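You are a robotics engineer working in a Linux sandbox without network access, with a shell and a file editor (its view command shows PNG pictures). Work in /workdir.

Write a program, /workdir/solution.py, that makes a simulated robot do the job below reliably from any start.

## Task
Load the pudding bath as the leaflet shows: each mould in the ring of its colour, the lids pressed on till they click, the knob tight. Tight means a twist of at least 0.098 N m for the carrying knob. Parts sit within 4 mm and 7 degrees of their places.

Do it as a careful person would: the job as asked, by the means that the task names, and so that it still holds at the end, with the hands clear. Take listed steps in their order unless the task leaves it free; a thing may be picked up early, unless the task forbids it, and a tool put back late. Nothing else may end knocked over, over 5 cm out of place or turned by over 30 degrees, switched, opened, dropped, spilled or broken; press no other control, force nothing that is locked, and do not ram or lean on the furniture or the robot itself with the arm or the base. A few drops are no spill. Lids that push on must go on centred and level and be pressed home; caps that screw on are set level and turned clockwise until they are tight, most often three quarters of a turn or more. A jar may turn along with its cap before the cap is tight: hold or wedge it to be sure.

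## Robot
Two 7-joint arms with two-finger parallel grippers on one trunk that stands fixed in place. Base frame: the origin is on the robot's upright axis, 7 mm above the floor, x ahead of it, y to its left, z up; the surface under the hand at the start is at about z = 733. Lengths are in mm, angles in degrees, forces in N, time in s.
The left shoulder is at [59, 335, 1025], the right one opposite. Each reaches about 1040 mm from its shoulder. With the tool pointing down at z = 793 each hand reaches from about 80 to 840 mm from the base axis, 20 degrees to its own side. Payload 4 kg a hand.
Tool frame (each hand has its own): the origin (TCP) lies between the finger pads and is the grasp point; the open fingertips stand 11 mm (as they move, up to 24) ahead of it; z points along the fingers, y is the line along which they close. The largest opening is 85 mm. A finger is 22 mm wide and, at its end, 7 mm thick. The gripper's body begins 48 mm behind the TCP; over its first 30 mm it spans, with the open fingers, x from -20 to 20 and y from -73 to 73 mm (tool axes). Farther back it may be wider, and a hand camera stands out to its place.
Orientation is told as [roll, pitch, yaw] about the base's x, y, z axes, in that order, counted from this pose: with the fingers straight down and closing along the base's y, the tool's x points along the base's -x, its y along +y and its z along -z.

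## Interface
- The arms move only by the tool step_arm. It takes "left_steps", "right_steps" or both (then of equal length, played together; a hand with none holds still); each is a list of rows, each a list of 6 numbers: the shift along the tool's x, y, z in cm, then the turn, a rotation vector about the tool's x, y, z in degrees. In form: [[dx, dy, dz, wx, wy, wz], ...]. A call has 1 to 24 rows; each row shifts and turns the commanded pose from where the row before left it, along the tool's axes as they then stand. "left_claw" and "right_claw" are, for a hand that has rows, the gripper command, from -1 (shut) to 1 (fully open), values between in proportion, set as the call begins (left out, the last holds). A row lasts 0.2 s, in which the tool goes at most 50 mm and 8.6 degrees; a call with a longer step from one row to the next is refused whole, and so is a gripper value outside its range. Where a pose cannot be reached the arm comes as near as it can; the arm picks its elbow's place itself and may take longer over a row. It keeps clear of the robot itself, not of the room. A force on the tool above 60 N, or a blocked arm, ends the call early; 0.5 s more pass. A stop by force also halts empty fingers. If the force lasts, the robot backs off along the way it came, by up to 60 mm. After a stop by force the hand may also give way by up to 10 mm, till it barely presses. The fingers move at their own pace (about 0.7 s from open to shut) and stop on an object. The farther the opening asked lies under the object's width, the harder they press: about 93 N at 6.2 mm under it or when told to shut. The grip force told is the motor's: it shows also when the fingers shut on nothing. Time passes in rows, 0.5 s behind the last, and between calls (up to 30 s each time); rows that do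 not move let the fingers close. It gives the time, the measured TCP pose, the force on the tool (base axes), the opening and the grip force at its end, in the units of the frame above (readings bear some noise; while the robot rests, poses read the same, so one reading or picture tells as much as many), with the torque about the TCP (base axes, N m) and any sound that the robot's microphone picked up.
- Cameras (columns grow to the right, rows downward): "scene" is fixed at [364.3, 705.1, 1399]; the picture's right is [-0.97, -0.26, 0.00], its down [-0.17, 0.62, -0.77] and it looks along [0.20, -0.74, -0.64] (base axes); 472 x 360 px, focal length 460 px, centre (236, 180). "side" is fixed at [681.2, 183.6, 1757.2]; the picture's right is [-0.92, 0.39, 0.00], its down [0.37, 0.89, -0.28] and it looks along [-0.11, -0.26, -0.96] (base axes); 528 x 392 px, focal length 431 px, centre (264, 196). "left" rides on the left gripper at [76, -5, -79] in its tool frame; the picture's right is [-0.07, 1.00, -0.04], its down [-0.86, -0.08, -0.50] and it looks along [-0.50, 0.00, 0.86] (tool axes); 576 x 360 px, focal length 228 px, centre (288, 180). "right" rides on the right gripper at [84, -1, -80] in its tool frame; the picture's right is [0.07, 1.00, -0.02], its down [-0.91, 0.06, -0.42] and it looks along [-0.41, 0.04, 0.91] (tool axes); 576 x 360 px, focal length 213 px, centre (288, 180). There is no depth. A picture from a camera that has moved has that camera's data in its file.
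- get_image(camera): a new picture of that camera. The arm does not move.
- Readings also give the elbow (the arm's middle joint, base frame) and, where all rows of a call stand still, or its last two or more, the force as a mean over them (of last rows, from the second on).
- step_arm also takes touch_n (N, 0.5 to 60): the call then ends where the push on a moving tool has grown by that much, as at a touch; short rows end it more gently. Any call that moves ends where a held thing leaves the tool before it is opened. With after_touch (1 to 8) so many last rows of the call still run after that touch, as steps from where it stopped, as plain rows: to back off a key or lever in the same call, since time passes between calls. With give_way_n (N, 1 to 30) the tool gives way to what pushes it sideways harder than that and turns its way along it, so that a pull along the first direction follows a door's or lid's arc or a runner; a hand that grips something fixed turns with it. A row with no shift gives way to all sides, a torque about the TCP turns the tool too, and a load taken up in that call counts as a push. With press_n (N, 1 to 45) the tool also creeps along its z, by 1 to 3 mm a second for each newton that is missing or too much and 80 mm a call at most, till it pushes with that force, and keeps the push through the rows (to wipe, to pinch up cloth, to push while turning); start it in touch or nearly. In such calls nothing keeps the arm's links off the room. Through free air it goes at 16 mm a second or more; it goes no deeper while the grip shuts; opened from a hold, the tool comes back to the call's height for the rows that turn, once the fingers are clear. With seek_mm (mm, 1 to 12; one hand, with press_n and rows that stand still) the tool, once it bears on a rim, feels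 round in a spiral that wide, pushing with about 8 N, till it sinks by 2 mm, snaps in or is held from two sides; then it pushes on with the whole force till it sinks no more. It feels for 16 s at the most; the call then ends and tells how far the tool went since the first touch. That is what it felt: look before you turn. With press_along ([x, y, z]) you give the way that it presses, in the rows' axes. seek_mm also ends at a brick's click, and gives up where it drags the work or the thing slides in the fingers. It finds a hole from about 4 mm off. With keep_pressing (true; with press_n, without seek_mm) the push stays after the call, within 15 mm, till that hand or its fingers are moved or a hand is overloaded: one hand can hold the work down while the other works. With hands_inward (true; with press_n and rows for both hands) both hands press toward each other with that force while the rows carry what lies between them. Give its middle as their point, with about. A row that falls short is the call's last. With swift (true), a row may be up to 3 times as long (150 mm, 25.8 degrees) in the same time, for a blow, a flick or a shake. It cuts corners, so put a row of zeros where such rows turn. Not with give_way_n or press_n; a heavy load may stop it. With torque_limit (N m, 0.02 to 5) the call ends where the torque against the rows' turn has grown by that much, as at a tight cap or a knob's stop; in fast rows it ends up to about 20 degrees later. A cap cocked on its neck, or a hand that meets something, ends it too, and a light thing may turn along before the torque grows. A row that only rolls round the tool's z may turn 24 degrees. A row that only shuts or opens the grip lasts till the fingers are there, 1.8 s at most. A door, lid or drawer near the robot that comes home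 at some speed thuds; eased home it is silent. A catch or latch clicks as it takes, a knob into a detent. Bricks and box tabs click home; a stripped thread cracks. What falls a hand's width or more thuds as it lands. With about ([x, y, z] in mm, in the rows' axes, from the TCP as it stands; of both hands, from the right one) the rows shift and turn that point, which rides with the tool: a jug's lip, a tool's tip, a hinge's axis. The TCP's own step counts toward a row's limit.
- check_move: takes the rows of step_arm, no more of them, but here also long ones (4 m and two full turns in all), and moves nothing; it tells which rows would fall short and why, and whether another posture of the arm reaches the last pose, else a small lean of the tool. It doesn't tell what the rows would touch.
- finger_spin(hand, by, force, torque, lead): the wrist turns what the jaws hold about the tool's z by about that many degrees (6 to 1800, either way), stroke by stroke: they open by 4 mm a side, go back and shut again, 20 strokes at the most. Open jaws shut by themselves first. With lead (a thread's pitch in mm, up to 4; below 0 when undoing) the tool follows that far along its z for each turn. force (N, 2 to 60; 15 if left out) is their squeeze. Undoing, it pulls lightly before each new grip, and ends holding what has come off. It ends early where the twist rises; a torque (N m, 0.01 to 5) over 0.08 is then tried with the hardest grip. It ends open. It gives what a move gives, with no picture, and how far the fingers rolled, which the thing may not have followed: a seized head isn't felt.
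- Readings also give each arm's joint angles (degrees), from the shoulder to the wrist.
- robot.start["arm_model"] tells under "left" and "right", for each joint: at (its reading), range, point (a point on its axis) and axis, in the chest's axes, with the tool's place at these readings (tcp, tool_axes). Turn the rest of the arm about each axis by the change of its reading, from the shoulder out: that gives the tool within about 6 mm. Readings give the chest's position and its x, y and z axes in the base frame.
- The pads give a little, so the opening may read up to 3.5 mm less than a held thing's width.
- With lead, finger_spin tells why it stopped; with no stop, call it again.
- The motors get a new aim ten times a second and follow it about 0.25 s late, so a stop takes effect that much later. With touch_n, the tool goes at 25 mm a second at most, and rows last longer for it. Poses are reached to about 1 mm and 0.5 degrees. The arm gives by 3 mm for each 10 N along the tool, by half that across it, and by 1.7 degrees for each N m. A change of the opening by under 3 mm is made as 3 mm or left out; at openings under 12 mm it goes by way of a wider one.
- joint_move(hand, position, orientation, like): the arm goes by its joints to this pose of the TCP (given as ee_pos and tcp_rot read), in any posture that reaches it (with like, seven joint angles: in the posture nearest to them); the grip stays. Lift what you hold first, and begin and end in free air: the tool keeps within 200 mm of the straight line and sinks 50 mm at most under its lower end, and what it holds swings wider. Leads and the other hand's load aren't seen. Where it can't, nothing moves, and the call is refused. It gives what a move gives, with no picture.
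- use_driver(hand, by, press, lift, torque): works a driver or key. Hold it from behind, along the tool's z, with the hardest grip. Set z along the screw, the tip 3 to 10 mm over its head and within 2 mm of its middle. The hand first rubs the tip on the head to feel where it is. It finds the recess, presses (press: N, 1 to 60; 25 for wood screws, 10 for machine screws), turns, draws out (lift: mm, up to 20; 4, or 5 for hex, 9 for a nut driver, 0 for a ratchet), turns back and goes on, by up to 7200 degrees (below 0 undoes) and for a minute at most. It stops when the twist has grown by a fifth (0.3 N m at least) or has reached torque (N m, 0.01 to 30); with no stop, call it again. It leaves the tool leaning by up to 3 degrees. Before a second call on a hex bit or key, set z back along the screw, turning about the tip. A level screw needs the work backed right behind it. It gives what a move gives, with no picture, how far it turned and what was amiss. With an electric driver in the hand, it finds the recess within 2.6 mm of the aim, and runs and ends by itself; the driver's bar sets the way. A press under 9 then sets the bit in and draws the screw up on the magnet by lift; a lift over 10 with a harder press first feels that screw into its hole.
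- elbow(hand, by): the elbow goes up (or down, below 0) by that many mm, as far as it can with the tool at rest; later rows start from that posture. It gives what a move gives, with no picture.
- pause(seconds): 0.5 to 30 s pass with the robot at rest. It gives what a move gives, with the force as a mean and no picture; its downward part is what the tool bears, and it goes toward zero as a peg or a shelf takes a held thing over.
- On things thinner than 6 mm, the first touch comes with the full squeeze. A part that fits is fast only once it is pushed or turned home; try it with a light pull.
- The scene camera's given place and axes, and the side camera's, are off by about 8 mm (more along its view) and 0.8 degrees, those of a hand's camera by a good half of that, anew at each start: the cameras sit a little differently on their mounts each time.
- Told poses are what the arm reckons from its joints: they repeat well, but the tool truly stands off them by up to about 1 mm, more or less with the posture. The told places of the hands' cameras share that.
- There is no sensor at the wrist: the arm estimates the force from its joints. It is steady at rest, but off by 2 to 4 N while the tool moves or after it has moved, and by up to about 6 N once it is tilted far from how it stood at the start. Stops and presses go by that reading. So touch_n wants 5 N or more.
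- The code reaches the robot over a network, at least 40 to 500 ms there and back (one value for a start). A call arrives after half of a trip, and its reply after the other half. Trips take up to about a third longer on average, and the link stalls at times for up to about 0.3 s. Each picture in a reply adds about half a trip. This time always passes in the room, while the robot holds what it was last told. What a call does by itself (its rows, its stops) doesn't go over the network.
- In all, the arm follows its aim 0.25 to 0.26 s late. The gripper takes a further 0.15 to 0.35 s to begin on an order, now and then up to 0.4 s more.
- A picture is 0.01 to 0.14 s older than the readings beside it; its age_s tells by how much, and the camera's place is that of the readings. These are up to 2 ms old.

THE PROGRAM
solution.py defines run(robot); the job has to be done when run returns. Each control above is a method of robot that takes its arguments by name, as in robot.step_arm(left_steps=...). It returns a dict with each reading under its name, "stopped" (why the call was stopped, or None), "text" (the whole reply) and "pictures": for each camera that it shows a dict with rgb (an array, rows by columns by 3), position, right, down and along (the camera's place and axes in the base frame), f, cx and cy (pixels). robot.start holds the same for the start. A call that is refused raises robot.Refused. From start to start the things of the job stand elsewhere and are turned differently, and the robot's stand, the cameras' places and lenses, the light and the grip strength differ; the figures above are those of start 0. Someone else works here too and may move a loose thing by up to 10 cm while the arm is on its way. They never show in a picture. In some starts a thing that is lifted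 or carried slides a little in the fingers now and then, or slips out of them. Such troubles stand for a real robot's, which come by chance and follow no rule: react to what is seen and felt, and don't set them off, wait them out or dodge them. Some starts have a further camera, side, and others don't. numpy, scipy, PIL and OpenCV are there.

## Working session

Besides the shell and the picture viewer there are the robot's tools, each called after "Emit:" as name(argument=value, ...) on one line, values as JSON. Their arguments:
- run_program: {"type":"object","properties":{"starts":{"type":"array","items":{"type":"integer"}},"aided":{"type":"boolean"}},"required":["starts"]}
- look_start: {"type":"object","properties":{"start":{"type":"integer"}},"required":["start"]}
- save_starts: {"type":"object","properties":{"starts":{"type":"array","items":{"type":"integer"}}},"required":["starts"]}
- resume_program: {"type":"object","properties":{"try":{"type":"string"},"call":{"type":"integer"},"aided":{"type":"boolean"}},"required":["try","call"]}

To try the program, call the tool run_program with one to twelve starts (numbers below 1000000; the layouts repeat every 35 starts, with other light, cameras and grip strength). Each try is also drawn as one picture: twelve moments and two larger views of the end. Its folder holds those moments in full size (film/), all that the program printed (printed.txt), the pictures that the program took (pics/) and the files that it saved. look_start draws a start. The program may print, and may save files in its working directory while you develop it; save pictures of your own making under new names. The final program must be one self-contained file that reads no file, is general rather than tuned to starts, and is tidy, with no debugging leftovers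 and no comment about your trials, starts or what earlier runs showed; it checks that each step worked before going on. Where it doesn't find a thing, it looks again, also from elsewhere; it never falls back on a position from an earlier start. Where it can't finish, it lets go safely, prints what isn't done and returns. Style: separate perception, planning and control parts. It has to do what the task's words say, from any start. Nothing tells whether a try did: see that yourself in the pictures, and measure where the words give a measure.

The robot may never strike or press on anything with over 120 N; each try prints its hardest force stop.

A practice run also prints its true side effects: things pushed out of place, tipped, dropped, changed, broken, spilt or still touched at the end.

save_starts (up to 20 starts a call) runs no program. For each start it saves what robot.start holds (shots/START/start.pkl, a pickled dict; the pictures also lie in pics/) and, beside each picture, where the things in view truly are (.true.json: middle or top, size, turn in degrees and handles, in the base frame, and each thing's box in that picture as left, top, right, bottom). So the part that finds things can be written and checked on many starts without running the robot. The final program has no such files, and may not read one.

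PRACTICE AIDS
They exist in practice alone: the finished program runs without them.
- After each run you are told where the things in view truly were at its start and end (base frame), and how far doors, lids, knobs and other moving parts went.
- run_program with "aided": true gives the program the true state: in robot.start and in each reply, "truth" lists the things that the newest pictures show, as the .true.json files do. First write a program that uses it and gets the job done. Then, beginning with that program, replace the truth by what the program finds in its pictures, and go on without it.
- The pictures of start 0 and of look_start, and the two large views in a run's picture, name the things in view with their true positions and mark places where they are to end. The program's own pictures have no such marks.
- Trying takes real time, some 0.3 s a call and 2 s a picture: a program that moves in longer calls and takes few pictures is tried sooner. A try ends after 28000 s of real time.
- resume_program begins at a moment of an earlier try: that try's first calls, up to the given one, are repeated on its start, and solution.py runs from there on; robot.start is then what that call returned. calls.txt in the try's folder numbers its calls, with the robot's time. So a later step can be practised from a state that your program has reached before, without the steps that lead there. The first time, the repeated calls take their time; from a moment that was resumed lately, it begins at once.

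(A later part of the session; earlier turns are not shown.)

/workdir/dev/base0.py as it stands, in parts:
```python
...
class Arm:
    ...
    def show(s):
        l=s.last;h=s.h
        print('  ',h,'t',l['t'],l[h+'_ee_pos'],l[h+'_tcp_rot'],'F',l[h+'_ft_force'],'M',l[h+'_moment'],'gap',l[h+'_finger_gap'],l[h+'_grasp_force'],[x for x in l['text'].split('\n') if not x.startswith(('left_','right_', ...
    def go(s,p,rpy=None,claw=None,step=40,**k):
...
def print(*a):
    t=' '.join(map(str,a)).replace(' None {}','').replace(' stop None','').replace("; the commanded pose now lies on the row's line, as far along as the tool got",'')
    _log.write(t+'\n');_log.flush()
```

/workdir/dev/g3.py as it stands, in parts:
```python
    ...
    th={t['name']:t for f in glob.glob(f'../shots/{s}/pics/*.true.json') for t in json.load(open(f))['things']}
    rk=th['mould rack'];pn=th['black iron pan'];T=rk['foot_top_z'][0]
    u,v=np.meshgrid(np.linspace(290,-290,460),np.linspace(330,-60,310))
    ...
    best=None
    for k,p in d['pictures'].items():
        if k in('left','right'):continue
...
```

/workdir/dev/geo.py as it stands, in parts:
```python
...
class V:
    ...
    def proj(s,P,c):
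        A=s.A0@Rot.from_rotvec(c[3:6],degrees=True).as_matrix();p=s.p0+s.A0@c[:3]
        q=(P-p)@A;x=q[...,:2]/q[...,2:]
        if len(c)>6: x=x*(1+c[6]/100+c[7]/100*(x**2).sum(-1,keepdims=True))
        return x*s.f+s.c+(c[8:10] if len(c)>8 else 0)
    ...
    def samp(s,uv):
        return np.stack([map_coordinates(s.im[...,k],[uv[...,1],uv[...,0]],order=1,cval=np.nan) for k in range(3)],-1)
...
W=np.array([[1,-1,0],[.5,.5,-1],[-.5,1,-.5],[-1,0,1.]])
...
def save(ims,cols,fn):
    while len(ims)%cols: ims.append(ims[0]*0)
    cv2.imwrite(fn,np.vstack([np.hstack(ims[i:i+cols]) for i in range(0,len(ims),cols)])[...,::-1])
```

```bash
cd /workdir && python -c "
import pickle
for i in [0,1,36,5,13,3]:
    s=pickle.load(open(f'shots/{i}/start.pkl','rb'));print(i,s['left_joint angles'],s['right_joint angles'],s['right_elbow'],s['right_tcp_rot'])
print(s['arm_model']['right']['axis'])
"; cut -c1-150 runs/006_start0/log.txt | sed -n 61,72p; python - <<'E'
import pickle,numpy as np
for r in ('005','006'):
  for h,p,rd in pickle.load(open(f'/workdir/runs/{r}_start0/views.pkl','rb'))[::3]:
    s=1 if h=='left' else -1
    P=rd[h+'_ee_pos'];rad=np.degrees(np.arctan2(P[1]-s*335,P[0]-59))
    rel=(rd[h+'_tcp_rot'][2]+180-rad+180)%360-180
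    print(h,np.round(P),round(rel),rd[h+'_joint angles'],rd[h+'_elbow'])
E
```

```text
0 [-12.4, 28.9, -45.1, 83.2, 20.6, 76.3, 146.1] [-10.8, 31.1, -46.1, 82.9, 22.5, 75.7, 143.5] [268.0, -376.8, 1388.0] [0.0, 0.1, 0.2]
1 [4.3, 34.5, -35.6, 73.6, 19.7, 78.0, 140.9] [37.4, 32.7, 66.1, 84.2, -29.9, 82.3, -150.7] [250.1, -195.8, 1375.9] [0.0, 0.0, 0.0]
36 [10.8, 36.8, -30.8, 70.2, 18.2, 77.7, 139.7] [-44.3, 32.7, -82.2, 87.6, 32.3, 87.7, 142.2] [210.9, -492.9, 1382.0] [0.1, 0.0, 0.1]
5 [-11.3, 18.7, -30.1, 82.9, 9.3, 80.9, 161.1] [-30.5, 30.0, -69.4, 79.4, 28.0, 89.2, 143.6] [232.1, -442.8, 1391.9] [0.0, 0.0, 0.0]
13 [-15.6, 23.3, -32.8, 82.2, 12.6, 78.2, 162.5] [-5.7, 29.3, -41.5, 75.2, 19.0, 82.4, 145.5] [261.1, -356.9, 1394.1] [0.0, 0.0, 0.0]
3 [12.2, 21.0, -26.0, 79.1, 9.1, 82.1, 142.0] [-21.7, 25.3, -48.1, 89.1, 19.3, 74.2, 151.1] [221.2, -402.1, 1406.9] [0.0, 0.0, 0.1]
[[0.0, 0.0, 1.0], [0.3694, 0.9293, 0.0], [-0.3978, 0.1581, -0.9037], [-0.3785, 0.869, 0.3187], [-0.842, -0.4663, 0.2714], [-0.4844, 0.8748, 0.0001], [-0.0001, -0.0002, 1.0]]
   right t 175.2 [638.8, -35.4, 834.8] [-0.1, 0.0, 100.7] F [-1.5, -0.9, 10.0] M [0.03, -0.01, 0.06] gap 0.0 83.4 []
   right t 176.4 [639.0, -35.4, 834.8] [-0.1, 0.0, 100.7] F [-2.1, -1.2, 12.6] M [0.01, 0.03, 0.06] gap 0.0 83.0 []
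   right t 177.5 [638.8, -35.9, 833.8] [-0.1, 0.0, 100.7] F [-3.5, -1.8, 15.5] M [-0.08, 0.13, 0.06] gap 0.0 82.8 ['heard: snap']
   right t 178.7 [638.9, -35.9, 833.8] [-0.2, -0.1, 100.8] F [-3.6, -2.1, 15.5] M [-0.1, -0.06, 0.08] gap 0.0 82.3 []
   right t 179.8 [639.2, -36.0, 833.8] [-0.2, -0.1, 100.8] F [-5.1, -2.3, 18.9] M [-0.03, 0.03, 0.13] gap 0.0 82.8 []
     TRUE mould lid [527.0, 289.0, 745.0] -3.0 0 [733.0, 757.0] 
     TRUE mould lid [657.0, 248.0, 745.0] 160.0 0 [733.0, 757.0] 
     TRUE mould lid [641.0, -36.0, 798.0] 82.0 1 [786.0, 811.0] 
     TRUE mould lid [652.0, -99.0, 798.0] 150.0 0 [786.0, 811.0] 
   right t 181.8 [639.0, -36.4, 833.9] [0.1, 0.0, 100.8] F [-0.9, 0.8, -0.9] M [-0.01, -0.15, 0.12] gap 30.0 0.1 []
goy [638.5 -36.  880. ] -259 0
   right t 183.4 [637.5, -35.4, 865.7] [0.0, 0.0, 101.3] F [-0.4, 0.7, -0.7] M [-0.18, -0.05, 0.23] gap 30.0 0.2 []
right [752. -40. 890.] -3 [22.1, 62.4, -3.1, 32.7, 3.5, 73.0, -4.1] [406.9, -195.0, 1220.0]
right [752. -40. 849.] -3 [22.0, 63.7, -3.0, 37.3, 3.5, 67.0, -4.1] [412.0, -194.0, 1210.9]
right [629.  10. 806.] -5 [29.4, 52.9, -3.7, 70.1, 5.4, 45.2, -8.5] [355.0, -170.3, 1278.7]
left [509. 135. 785.] -55 [13.6, 44.2, -15.7, 96.2, 16.5, 42.0, 41.5] [345.0, 266.9, 1328.1]
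left [605. 117. 850.] -57 [12.8, 48.8, -17.1, 70.7, 14.6, 62.7, 47.7] [369.0, 266.0, 1303.0]
left [606. 117. 797.] -58 [13.0, 52.8, -16.3, 73.3, 15.8, 56.1, 47.3] [387.0, 259.9, 1281.0]
left [399.  92. 784.] 136 [51.3, 37.9, 23.5, 112.8, -25.6, 34.4, -111.6] [227.9, 130.1, 1355.0]
left [618.  54. 850.] 128 [37.7, 53.6, 26.8, 61.6, -23.1, 69.4, -113.4] [333.1, 126.9, 1272.1]
left [619.  55. 797.] 128 [37.5, 57.3, 25.7, 64.2, -24.4, 63.4, -112.8] [345.9, 117.9, 1249.9]
right [433. -20. 785.] -119 [47.0, 42.5, 11.7, 98.1, -12.4, 40.6, -107.7] [259.0, -125.0, 1334.0]
right [637. -38. 849.] -107 [32.2, 56.0, 14.0, 53.4, -12.3, 71.5, -99.7] [359.0, -149.0, 1259.0]
right [638. -36. 797.] -106 [32.3, 59.5, 13.5, 56.0, -12.9, 65.6, -98.9] [369.9, -141.0, 1237.2]
right [ 580. -269.  786.] 113 [-11.0, 50.5, -30.7, 88.3, 31.0, 50.0, 89.4] [375.9, -398.0, 1295.1]
right [651. -99. 850.] 79 [10.8, 56.9, -26.5, 56.1, 23.1, 71.4, 66.9] [405.9, -270.1, 1257.0]
right [651. -99. 798.] 79 [10.8, 60.3, -25.5, 58.9, 24.2, 65.4, 66.5] [419.0, -268.0, 1236.2]
right [ 511. -168.  851.] 81 [1.8, 38.8, -28.0, 95.3, 22.0, 51.4, 62.6] [321.0, -328.2, 1355.1]
right [652. -99. 860.] 80 [10.8, 56.2, -26.1, 55.4, 22.2, 72.3, 68.3] [403.0, -271.0, 1261.0]
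right [652. -98. 820.] 79 [11.4, 59.1, -24.9, 57.0, 23.0, 68.3, 67.2] [413.9, -265.1, 1243.1]
right [539. -86. 767.] -106 [36.2, 49.6, 16.4, 86.9, -17.5, 46.1, -91.8] [322.9, -145.1, 1295.9]
right [639. -35. 835.] -106 [33.9, 57.7, 18.5, 53.2, -16.7, 71.4, -97.0] [360.0, -135.8, 1248.0]
right [638. -36. 850.] -107 [34.2, 56.9, 19.0, 52.1, -16.2, 73.3, -98.0] [356.0, -136.0, 1252.8]
left [657. 248. 849.] -71 [2.2, 50.7, -11.8, 65.7, 10.2, 64.9, 64.8] [385.1, 323.2, 1291.9]
left [604. 118. 860.] -57 [14.7, 47.4, -12.5, 70.4, 9.8, 63.2, 51.4] [360.0, 256.9, 1310.0]
left [610. 116. 816.] -57 [15.2, 51.0, -11.8, 72.1, 11.0, 57.5, 50.5] [376.1, 249.1, 1289.7]
left [527. 289. 766.] 107 [22.8, 45.3, 27.8, 102.5, -31.1, 40.0, -78.8] [340.0, 218.9, 1319.1]
left [619.  54. 835.] 128 [40.1, 55.9, 32.4, 61.8, -28.2, 69.6, -111.0] [332.1, 109.0, 1258.0]
left [617.  54. 865.] 128 [40.2, 53.5, 32.6, 60.8, -27.1, 72.5, -111.8] [324.1, 115.0, 1271.8]
```

```bash
cd /workdir && cat > dev/p1_common.py <<'E'
"""Load the pudding bath: rack into the pan, moulds into their rings, lids on, knob tight.

Lengths are in mm and angles in degrees, in the robot's base frame. The parts of this file:
  model       the shapes of the kit and of the hand
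  perception  finds and measures the things in the pictures of the hand cameras
  planning    chooses hands, grasps, viewpoints and ways
  control     moves the arms and reads what they feel and hear
  job         the leaflet's steps, each of them checked
"""
import itertools
from dataclasses import dataclass, field, replace
from typing import NamedTuple

import cv2
import numpy as np
from scipy.optimize import least_squares
from scipy.spatial.transform import Rotation

# ======================================================================================
# Model
# ======================================================================================

SIDE = {"left": 1, "right": -1}
UP = np.array([0.0, 0.0, 1.0])
USUAL_TABLE = 740.0
BENCH = ((260.0, -600.0), (960.0, 520.0))  # corners of the area in which things are sought

# The kit at its nominal size. All parts are larger or smaller by one factor, which is measured.
RING_AT = {"red": -118.0, "yellow": -50.0, "green": 50.0, "blue": 118.0}
RING_RADIUS = 30.1
PLATE_TOP = 27.5
POST_RADIUS, POST_TOP, STUD_TOP = 8.0, 86.0, 97.6
PAN_FLOOR, PAN_TOP = 6.0, 40.0
MOULD_RADIUS, MOULD_TOP, MOULD_SEAT = 26.0, 50.0, 7.0
LID_RADIUS, LID_DECK, STEM_RADIUS, LID_TOP, LID_SEAT = 29.5, 9.0, 8.0, 26.0, 43.5
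KNOB_RADIUS, KNOB_COLLAR, KNOB_TOP = 15.5, 8.0, 27.7

# Round parts as stacks of cones: (bottom, top, radius at the bottom, radius at the top).
CONES = {
    "pan": [],
    "rack": [(PLATE_TOP, POST_TOP, POST_RADIUS, POST_RADIUS), (POST_TOP, STUD_TOP, 4.0, 4.0)],
    "mould": [(0.0, MOULD_TOP, 19.5, MOULD_RADIUS)],
    "lid": [(0.0, LID_DECK, LID_RADIUS, LID_RADIUS), (LID_DECK, LID_TOP, STEM_RADIUS, STEM_RADIUS)],
    "knob": [(KNOB_COLLAR, KNOB_TOP, KNOB_RADIUS, KNOB_RADIUS), (0.0, KNOB_COLLAR, 10.0, 10.0)],
}
# Long parts as boxes: (half length, half width, top).
BOXES = {"pan": [(162.5, 47.2, PAN_TOP), (177.0, 26.0, PAN_TOP)], "rack": [(152.0, 36.3, PLATE_TOP)]}


class Trouble(Exception):
    """A step did not go as it should."""


def wrap(angle):
    return (angle + 180.0) % 360.0 - 180.0


def toward(angle):
    """The level unit vector (or vectors) at that bearing."""
    angle = np.radians(angle)
    return np.stack([np.cos(angle), np.sin(angle), np.zeros_like(angle)], axis=-1)


def bearing(vector):
    return float(np.degrees(np.arctan2(vector[1], vector[0])))


def apart(a, b):
    """The distance between two points as seen from above."""
    return float(np.hypot(a[0] - b[0], a[1] - b[1]))


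def turned(rotation_vector):
    return Rotation.from_rotvec(rotation_vector, degrees=True).as_matrix()


def circle(radius, z, count=72):
    return radius * toward(np.arange(count) * 360.0 / count) + z * UP


@dataclass(eq=False)
class Thing:
    """A part of the kit. Its foot is the middle of its underside; `on` is the part that bears it."""
    kind: str
    foot: np.ndarray
    scale: float
    axes: np.ndarray = field(default_factory=lambda: np.eye(3))
    colour: str = ""
    on: "Thing" = None

    @property
    def name(self):
        return f"{self.colour} {self.kind}".strip()

    @property
    def yaw(self):
        return bearing(self.axes[:, 0])

    @property
    def lean(self):
        return float(np.degrees(np.arccos(np.clip(self.axes[2, 2], -1, 1))))

    def at(self, points):
        """Where points given in the part's own nominal measures lie."""
        return self.foot + self.scale * np.asarray(points, float) @ self.axes.T

    def moved(self, shift, turn=(0.0, 0.0, 0.0)):
        return replace(self, foot=self.foot + shift, axes=turned(turn) @ self.axes)


class Pose(NamedTuple):
    """A hand whose jaws close level. Its camera stands out toward the heading; the fingers lean that way by tilt."""
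    tcp: np.ndarray
    heading: float
    tilt: float

    @property
    def axes(self):
        return turned(self.heading * UP) @ np.diag([1.0, -1.0, -1.0]) @ turned([0.0, self.tilt, 0.0])

    def shifted(self, shift):
        return self._replace(tcp=self.tcp + shift)

    def at_height(self, z):
        return self.shifted((z - self.tcp[2]) * UP)

    def blend(self, other, share):
        return Pose(*(a + share * (b - a) for a, b in zip(self, other)))


def shoulder(hand):
    return np.array([59.0, 335.0 * SIDE[hand], 1024.5])


def outward(hand, point):
    """The bearing from the hand's shoulder to the point."""
    return bearing(np.asarray(point)[:2] - shoulder(hand)[:2])


def fingertip(gap):
    """How far the fingertips stand ahead of the TCP at this opening."""
    return 11.0 + 0.95 * (np.sqrt(57.15 ** 2 - (gap / 2 - 5.2) ** 2) - 43.3)


def finger_boxes(gap):
    """The fingers and their links as boxes in the tool frame, each as its spans in x, y and z."""
    tip, inner = fingertip(gap), gap / 2
    one_side = [(11, inner, inner + 8, tip - 20, tip),
                (11, inner, inner + 14, tip - 38, tip - 20),
                (15, inner, inner + 31, tip - 58, tip - 38),
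                (20, 0, max(inner + 31, 60), -95, tip - 58)]
    return [((-x, x), (sign * y0, sign * y1), (z0, z1)) for x, y0, y1, z0, z1 in one_side for sign in (1, -1)]


E
cat > dev/st1.py <<'E'
import sys,pickle,json,glob; sys.path.insert(0,'dev')
from p1_common import *
import geo
def truth(i):
    d={}
    for f in glob.glob(f'shots/{i}/pics/*.true.json'):
        for t in json.load(open(f))['things']: d[(t['name'],tuple(t['centre']))]=t
    return list(d.values())
from collections import defaultdict
S=defaultdict(list)
ids=list(range(20))+[35,36,37,38,44,49,52,70,87,105]
def mask(v,gap):
    m=np.zeros(v.rgb.shape[:2],np.uint8)
    for b in finger_boxes(gap):
        P=np.array(list(itertools.product(*b)))@v.tR.T+v.tp
        cv2.fillConvexPoly(m,cv2.convexHull(v.proj(P,np.zeros(6)).astype(np.int32)),1)
    return m
if __name__=='__main__':
  for i in ids:
    s=pickle.load(open(f'shots/{i}/start.pkl','rb'));tr=truth(i)
    sc=[t for t in tr if 'iron pan' in t['name']][0]['size'][0]/354
    for h in ('left','right'):
        v=geo.V(h,s['pictures'][h],s);m=cv2.dilate(mask(v,85),np.ones((15,15)))
        G=np.stack(np.meshgrid(np.arange(350,850,10.),np.arange(-400,150,10.),[740.]),-1).reshape(-1,3)
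        uv=v.proj(G,np.zeros(6));v.im[m>0]=np.nan;c=v.samp(uv);g=np.nanmedian(c,0);v.im/=g
        def add(n,P,q=None):
            c=v.samp(v.proj(P,np.zeros(6)))
            if np.isnan(c).any():return
            if q:
                c=c[np.argsort(c@q)[int(len(c)*.8):]]
            c=np.median(c,0);a=(c[0]-c[1])*.866;b=(c[0]+c[1])/2-c[2]
            S[n].append((np.degrees(np.arctan2(b,a))%360,np.hypot(a,b),np.hypot(a,b)/c.mean(),c.mean()))
        for t in tr:
            n=t['name'];c=np.r_[t['centre'][:2],t['foot_top_z'][0]]
            k=n.split()[0]
            if 'pudding mould' in n:
                add('pudding',c+sc*circle(10,47))
                add(k+' rim',c+sc*np.concatenate([circle(r,50) for r in range(20,31)]),list(geo.W[list(RING_AT).index(k)]))
                d=(v.p0-c)*[1,1,0]
                if np.linalg.norm(d)>200: add(k+' wall',c+sc*(23*toward(bearing(d)+np.arange(-30,31,10.))+25*UP))
            if 'pudding pot' in n:
                d=(v.p0-c)*[1,1,0]
                if np.linalg.norm(d)>200: add(k+' pot',c+sc*(21*toward(bearing(d)+np.arange(-30,31,10.))+20*UP))
            if n=='mould lid': add('lid',c+sc*circle(19,9))
            if 'knob' in n: add('knob',c+sc*circle(5,24))
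            if 'iron pan' in n: add('pan',c+np.arange(-100,100,10.)[:,None]*toward(t['yaw'])+30*UP)
            if n=='mould rack':
                for j,(k,o) in enumerate(RING_AT.items()): add(k+' ring',c+sc*(o*toward(t['yaw'])+np.concatenate([circle(r,27.5) for r in range(20,35)])),list(geo.W[j]))
  for n in sorted(S):
    a=np.array(S[n]);print(f'{n:12s}',len(a),*[f'{nm} '+str(np.percentile(a[:,k],[0,50,100]).round(0 if k==0 else 2)) for k,nm in enumerate(['hue','chroma','sat','lum'])])
E
python dev/st1.py
python - <<'E'
import sys; sys.path.insert(0,'/workdir/dev')
from st1 import *
ims=[]
for r,idx in (('005',[1,3,6,8,10,13,19,25]),('006',[0,1,3,5,8]),('007',[0,1,2])):
    vs=pickle.load(open(f'/workdir/runs/{r}_start0/views.pkl','rb'))
    for k in idx:
        v=geo.V(*vs[k]);m=mask(v,v.rd[v.h+'_finger_gap']);im=v.rgb.copy()
        im[cv2.morphologyEx(m,cv2.MORPH_GRADIENT,np.ones((2,2)))>0]=(255,0,255)
        cv2.putText(im,f'{r} {k}',(5,15),0,.5,(255,255,0));ims.append(im)
geo.save(ims[:15],3,'/workdir/dev/a.png')
E
```

```text
blue rim     44 hue [251. 257. 263.] chroma [0.1  0.27 0.57] sat [0.12 0.39 0.85] lum [0.56 0.76 1.1 ]
blue ring    31 hue [252. 256. 261.] chroma [0.26 0.35 0.53] sat [0.27 0.49 0.67] lum [0.54 0.76 1.11]
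blue wall    31 hue [249. 254. 259.] chroma [0.29 0.43 0.61] sat [0.57 0.79 0.91] lum [0.45 0.54 0.74]
green rim    45 hue [ 78. 123. 167.] chroma [0.2  0.29 0.58] sat [0.27 0.38 0.6 ] lum [0.51 0.78 1.27]
green ring   17 hue [150. 156. 169.] chroma [0.16 0.2  0.26] sat [0.22 0.3  0.4 ] lum [0.52 0.69 0.75]
green wall   30 hue [148. 158. 172.] chroma [0.15 0.22 0.32] sat [0.28 0.47 0.59] lum [0.35 0.47 0.66]
knob         56 hue [ 31.  42. 320.] chroma [0.02 0.28 0.39] sat [0.02 0.54 0.76] lum [0.38 0.51 1.  ]
lid          199 hue [  0. 217. 359.] chroma [0.   0.04 0.2 ] sat [0.   0.03 0.14] lum [0.96 1.36 1.82]
orange pot   3 hue [47. 49. 51.] chroma [0.45 0.52 0.59] sat [0.83 0.86 0.9 ] lum [0.54 0.6  0.66]
pan          32 hue [ 48. 261. 336.] chroma [0.   0.03 0.06] sat [0.01 0.06 0.14] lum [0.38 0.47 0.73]
pudding      197 hue [73. 79. 91.] chroma [0.33 0.53 0.72] sat [0.3  0.44 0.56] lum [0.87 1.22 1.55]
red rim      51 hue [30. 39. 65.] chroma [0.31 0.47 0.7 ] sat [0.37 0.64 1.06] lum [0.49 0.7  1.05]
red ring     27 hue [11. 29. 39.] chroma [0.29 0.39 0.52] sat [0.38 0.53 0.73] lum [0.57 0.72 0.89]
red wall     37 hue [20. 33. 63.] chroma [0.25 0.42 0.63] sat [0.39 0.83 1.07] lum [0.37 0.54 1.27]
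yellow rim   48 hue [71. 76. 87.] chroma [0.47 0.63 0.98] sat [0.38 0.6  1.  ] lum [0.67 1.06 1.5 ]
yellow ring  15 hue [66. 71. 82.] chroma [0.36 0.48 0.63] sat [0.35 0.52 0.56] lum [0.79 1.05 1.16]
yellow wall  32 hue [66. 73. 84.] chroma [0.16 0.56 0.92] sat [0.29 0.78 1.09] lum [0.5  0.74 1.02]
```

View /workdir/dev/a.png

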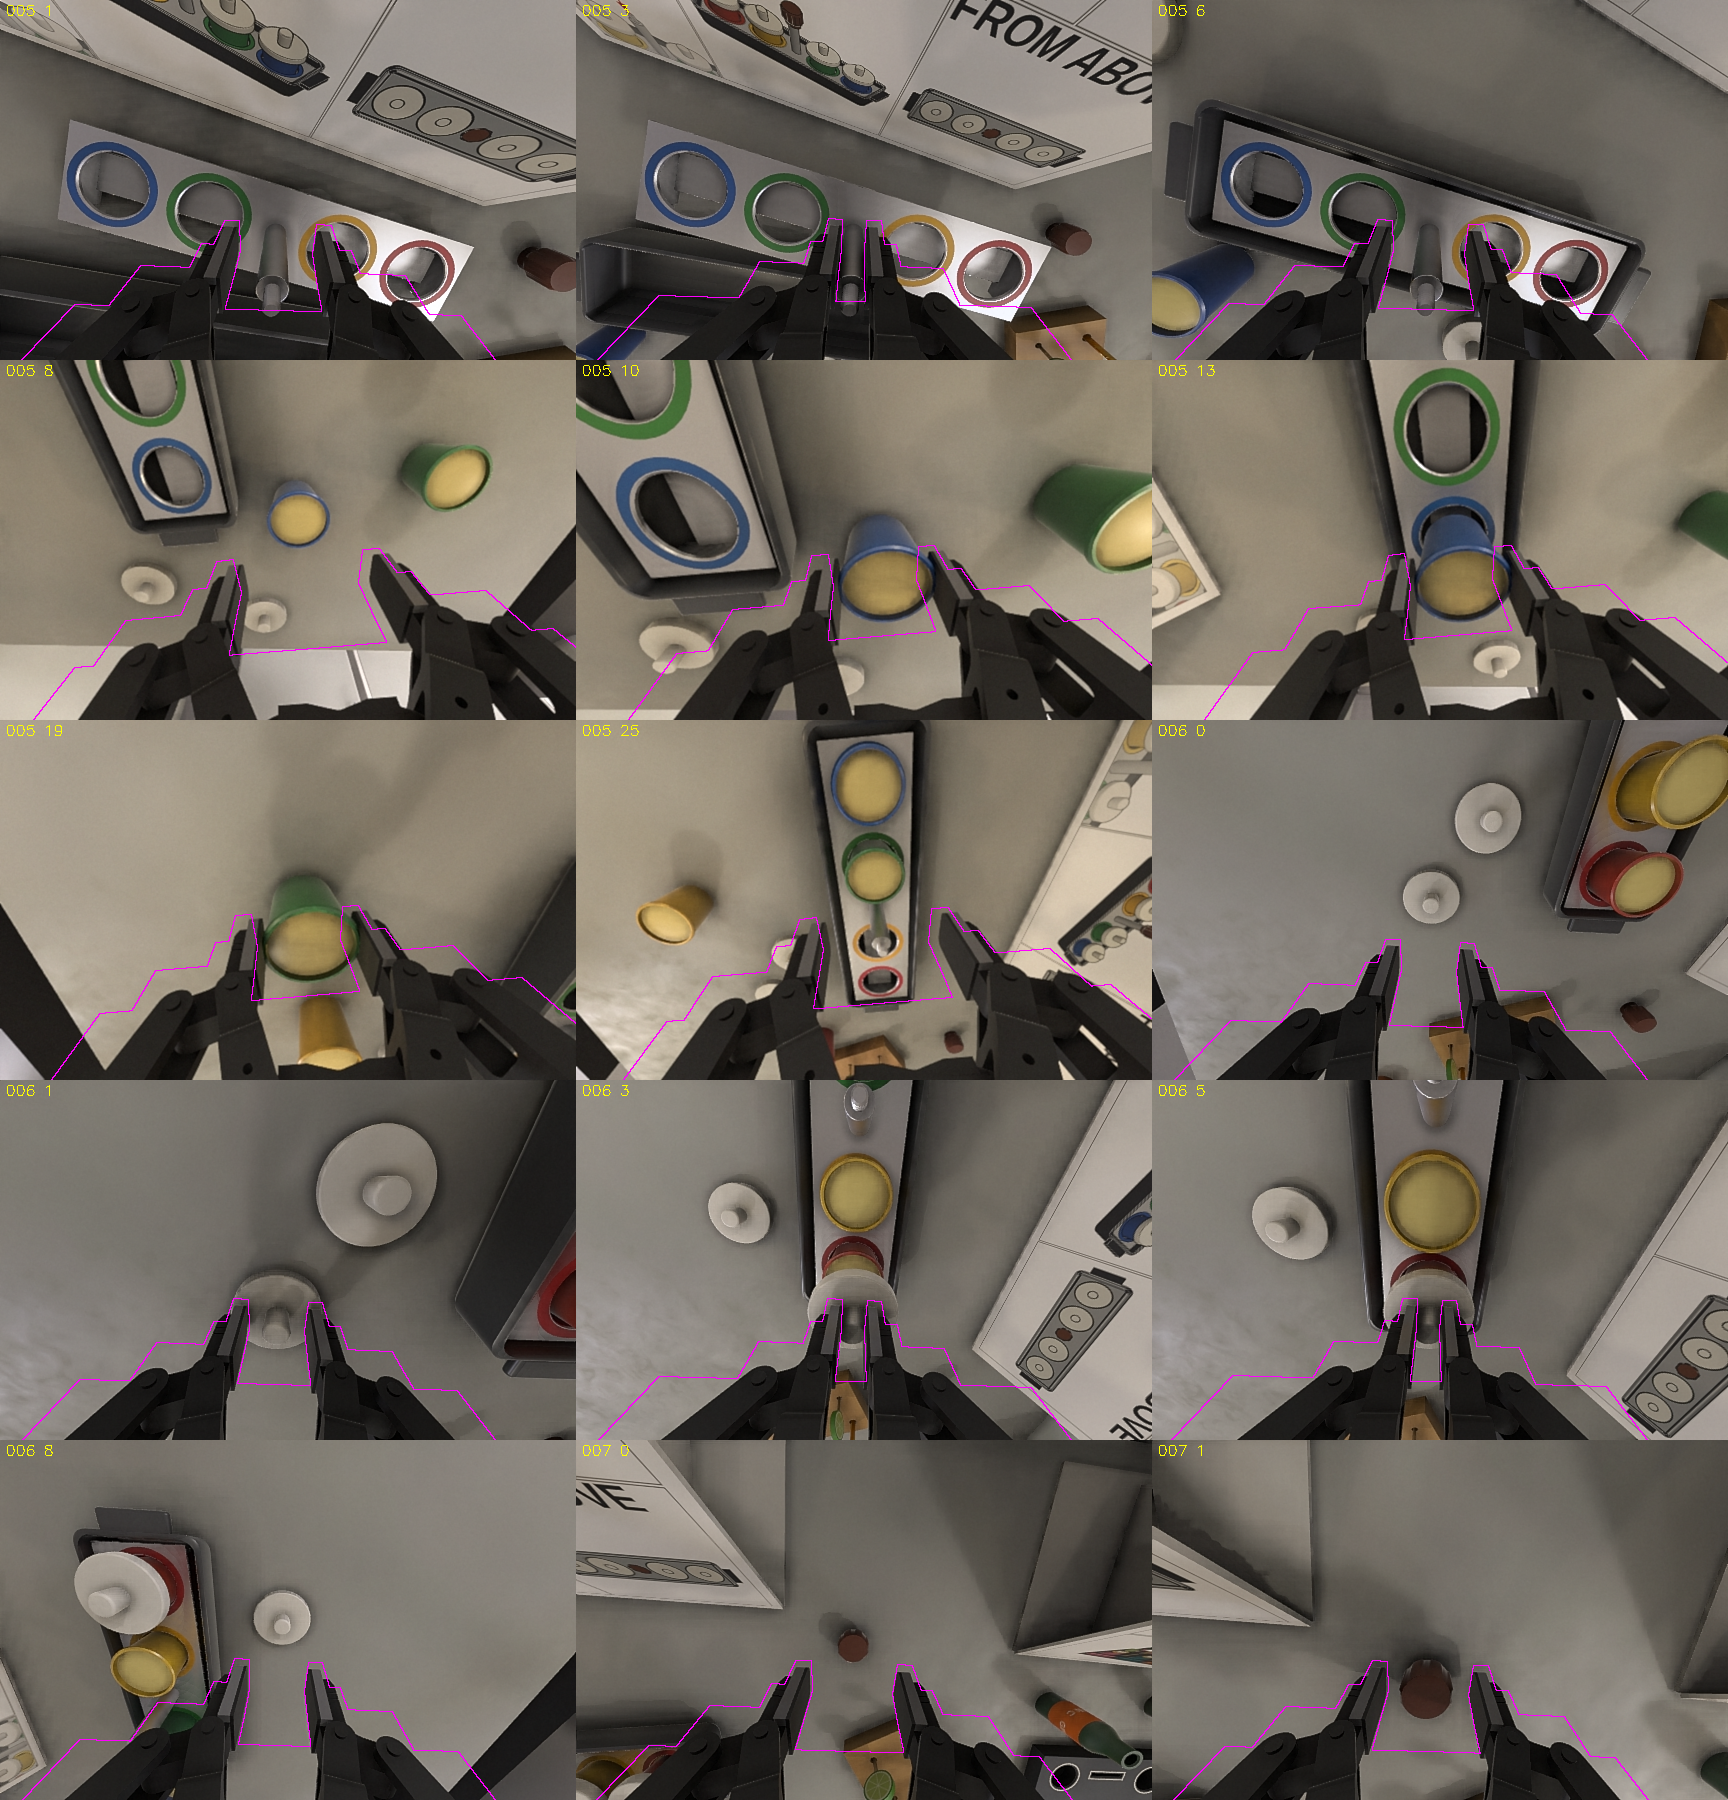

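```bash
cd /workdir && grep -v "iron pan" runs/009_start0/log.txt | sed 's/   right t //; s/     TRUE //' | cut -c1-170 | tail -42; echo; grep -v "iron pan" runs/010_start0/log.txt | grep -v '^turn' | sed 's/   right t //; s/     TRUE //' | cut -c1-130 | tail -30 | head -26
```

```text
438.9 [629.0, 8.0, 853.3] [0.2, 7.1, 147.8] F [-0.5, 0.5, -0.8] M [-0.13, -0.24, 0.18] gap 30.0 53.1 []
turn 0.7 1 {}
440.3 [629.0, 8.0, 853.3] [0.2, 7.1, 147.3] F [-0.4, 0.7, -0.9] M [-0.14, -0.26, 0.19] gap 30.0 53.5 []
turn 0.7 1 {}
441.6 [629.0, 8.0, 853.3] [0.2, 7.1, 146.3] F [-0.2, 1.0, -1.0] M [-0.17, -0.26, 0.21] gap 30.0 53.6 []
turn 0.7 1 {}
443.0 [629.0, 8.0, 853.3] [0.2, 7.0, 145.8] F [-0.8, 0.8, -1.4] M [-0.16, -0.37, 0.22] gap 30.0 53.2 []
mould rack [631.0, 7.0, 784.0] 101.0 0 [738.0, 829.0] 
carrying knob [631.0, 7.0, 836.0] -6.0 0 [823.0, 849.0] 
turn 0.7 1 {}
444.4 [629.0, 8.0, 853.3] [0.2, 7.0, 145.0] F [-0.8, 1.1, -1.2] M [-0.19, -0.35, 0.23] gap 30.0 53.8 []
turn 0.7 1 {}
445.8 [629.0, 8.0, 853.3] [0.2, 7.0, 144.5] F [-0.6, 0.7, -1.3] M [-0.06, -0.31, 0.28] gap 30.0 53.5 []
turn 0.7 1 {}
447.1 [629.0, 8.0, 853.3] [0.2, 7.0, 143.5] F [-0.8, 0.8, -1.3] M [-0.05, -0.26, 0.25] gap 30.0 53.3 []
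turn 0.7 1 {}
448.5 [629.0, 8.0, 853.3] [0.2, 7.0, 143.1] F [-1.0, 0.7, -1.3] M [-0.06, -0.28, 0.26] gap 30.0 53.5 []
mould rack [631.0, 7.0, 784.0] 101.0 0 [738.0, 829.0] 
carrying knob [631.0, 7.0, 836.0] -8.0 0 [823.0, 849.0] 
turn 0.7 1 {}
450.0 [629.0, 8.0, 853.3] [0.2, 7.0, 142.2] F [-0.9, 0.7, -1.0] M [-0.02, -0.3, 0.27] gap 30.0 53.1 []
turn 0.7 1 {}
451.4 [629.0, 8.0, 853.3] [0.2, 7.0, 141.8] F [-1.1, 0.3, -1.0] M [0.03, -0.35, 0.25] gap 30.0 53.7 []
turn 0.7 1 {}
452.7 [629.0, 8.0, 853.3] [0.2, 7.0, 141.0] F [-1.0, 0.3, -1.0] M [0.05, -0.33, 0.26] gap 30.0 53.5 []
turn 0.7 1 {}
454.1 [629.0, 8.0, 853.3] [0.2, 7.0, 140.1] F [-1.0, 0.2, -1.2] M [0.06, -0.26, 0.22] gap 30.0 53.8 []
mould rack [631.0, 7.0, 784.0] 101.0 0 [738.0, 829.0] 
carrying knob [631.0, 7.0, 836.0] -11.0 0 [823.0, 849.0] 
turn 0.7 1 {}
455.5 [629.0, 8.0, 853.3] [0.2, 7.0, 139.6] F [-0.7, 0.1, -1.0] M [0.08, -0.18, 0.22] gap 30.0 53.5 []
turn 0.7 1 {}
456.9 [629.0, 8.0, 853.3] [0.2, 7.0, 138.8] F [-0.7, 0.4, -1.3] M [0.06, -0.19, 0.17] gap 30.0 53.3 []
turn 0.7 1 {}
458.2 [629.1, 8.0, 853.3] [0.2, 7.0, 138.3] F [-0.4, 0.4, -1.3] M [0.01, -0.11, 0.18] gap 30.0 53.2 []
turn 0.7 1 {}
459.6 [629.1, 8.0, 853.3] [0.2, 7.0, 137.5] F [-0.3, 0.4, -1.1] M [-0.05, -0.07, 0.22] gap 30.0 53.6 []
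mould rack [631.0, 7.0, 784.0] 101.0 0 [738.0, 829.0] 
carrying knob [631.0, 7.0, 836.0] -14.0 0 [823.0, 849.0] 
460.9 [629.1, 8.0, 853.3] [0.2, 7.0, 137.5] F [-0.3, 0.4, -1.1] M [-0.04, -0.07, 0.21] gap 40.8 0.0 []
goy [629.3   7.3 920. ] -150 0
463.8 [628.7, 6.3, 920.1] [-0.1, 0.1, -150.3] F [-0.6, 0.1, -1.9] M [0.1, -0.14, -0.01] gap 40.5 0.0 []

578.4 [625.9, 9.4, 854.4] [-0.2, 0.1, -150.5] F [0.0, 0.1, 0.0] M [-0.07, 0.03, 0.38] gap 29.7 53.7 []
mould rack [627.0, 9.0, 784.0] 100.0 0 [738.0, 829.0] 
carrying knob [627.0, 9.0, 831.0] -23.0 0 [818.0, 844.0] 
579.8 [627.0, 9.5, 854.5] [-0.2, 0.1, -150.9] F [0.8, 0.8, -0.2] M [-0.12, 0.09, 0.4] gap 29.7 53.7 []
581.2 [627.0, 9.5, 854.5] [-0.2, 0.1, -151.0] F [0.4, 0.3, -0.1] M [-0.13, 0.1, 0.6] gap 29.7 54.2 []
582.5 [627.0, 9.5, 854.5] [-0.2, 0.1, -151.1] F [0.3, 0.0, -0.1] M [-0.14, 0.07, 0.86] gap 29.7 54.1 []
583.9 [627.0, 9.5, 854.5] [-0.2, 0.1, -151.4] F [0.6, -0.4, -0.2] M [-0.14, 0.09, 1.43] gap 29.7 53.4 []
mould rack [628.0, 9.0, 784.0] 99.0 0 [738.0, 829.0] 
carrying knob [628.0, 9.0, 831.0] -24.0 0 [818.0, 844.0] 
585.4 [627.0, 9.5, 854.5] [-0.2, 0.1, -151.6] F [0.5, -0.5, -0.1] M [-0.12, 0.06, 1.66] gap 29.7 53.4 []
586.7 [627.1, 9.6, 854.5] [-0.2, 0.1, -152.1] F [0.8, -0.2, -0.4] M [-0.13, 0.04, 1.77] gap 29.7 54.5 []
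588.1 [627.1, 9.6, 854.5] [-0.1, 0.1, -152.6] F [0.5, -0.5, -0.5] M [-0.08, -0.02, 1.82] gap 29.7 53.8 []
589.4 [627.2, 9.6, 854.5] [-0.1, 0.1, -154.1] F [0.4, -0.4, -0.6] M [-0.06, 0.02, 1.34] gap 29.7 52.7 []
mould rack [628.0, 9.0, 784.0] 99.0 0 [738.0, 829.0] 
carrying knob [628.0, 9.0, 831.0] -24.0 0 [818.0, 844.0] 
590.9 [626.8, 9.5, 854.5] [-0.1, 0.3, -155.1] F [2.4, 0.9, -0.2] M [-0.08, -0.02, 1.31] gap 30.0 53.5 []
592.2 [626.8, 9.5, 854.5] [-0.1, 0.3, -155.5] F [0.5, 0.0, 0.0] M [-0.11, 0.05, 1.3] gap 30.0 53.3 []
593.6 [626.9, 9.5, 854.5] [-0.1, 0.3, -156.2] F [0.6, 0.0, -0.1] M [-0.07, -0.02, 1.44] gap 30.0 55.1 []
594.9 [626.9, 9.6, 854.5] [-0.1, 0.3, -156.7] F [0.8, -0.3, -0.2] M [-0.06, -0.02, 1.57] gap 30.0 55.3 []
mould rack [628.0, 9.0, 784.0] 99.0 0 [738.0, 829.0] 
carrying knob [628.0, 9.0, 831.0] -24.0 0 [818.0, 844.0] 
596.4 [627.1, 9.6, 854.5] [-0.1, 0.0, -159.2] F [-0.8, 1.0, -0.1] M [-0.2, -0.1, 0.22] gap 45.3 0.0 []
goy [628.  10. 920.] -150 0
597.7 [627.5, 9.5, 919.7] [0.2, -0.1, -150.0] F [0.9, 0.6, -0.3] M [-0.13, 0.05, 0.0] gap 45.3 0.1 []
goy [600.  10. 900.] -170 28
599.9 [600.1, 10.3, 899.9] [0.0, 28.3, -169.7] F [-0.8, -1.4, -1.3] M [0.33, -0.13, 0.19] gap 45.3 0.0 []
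```

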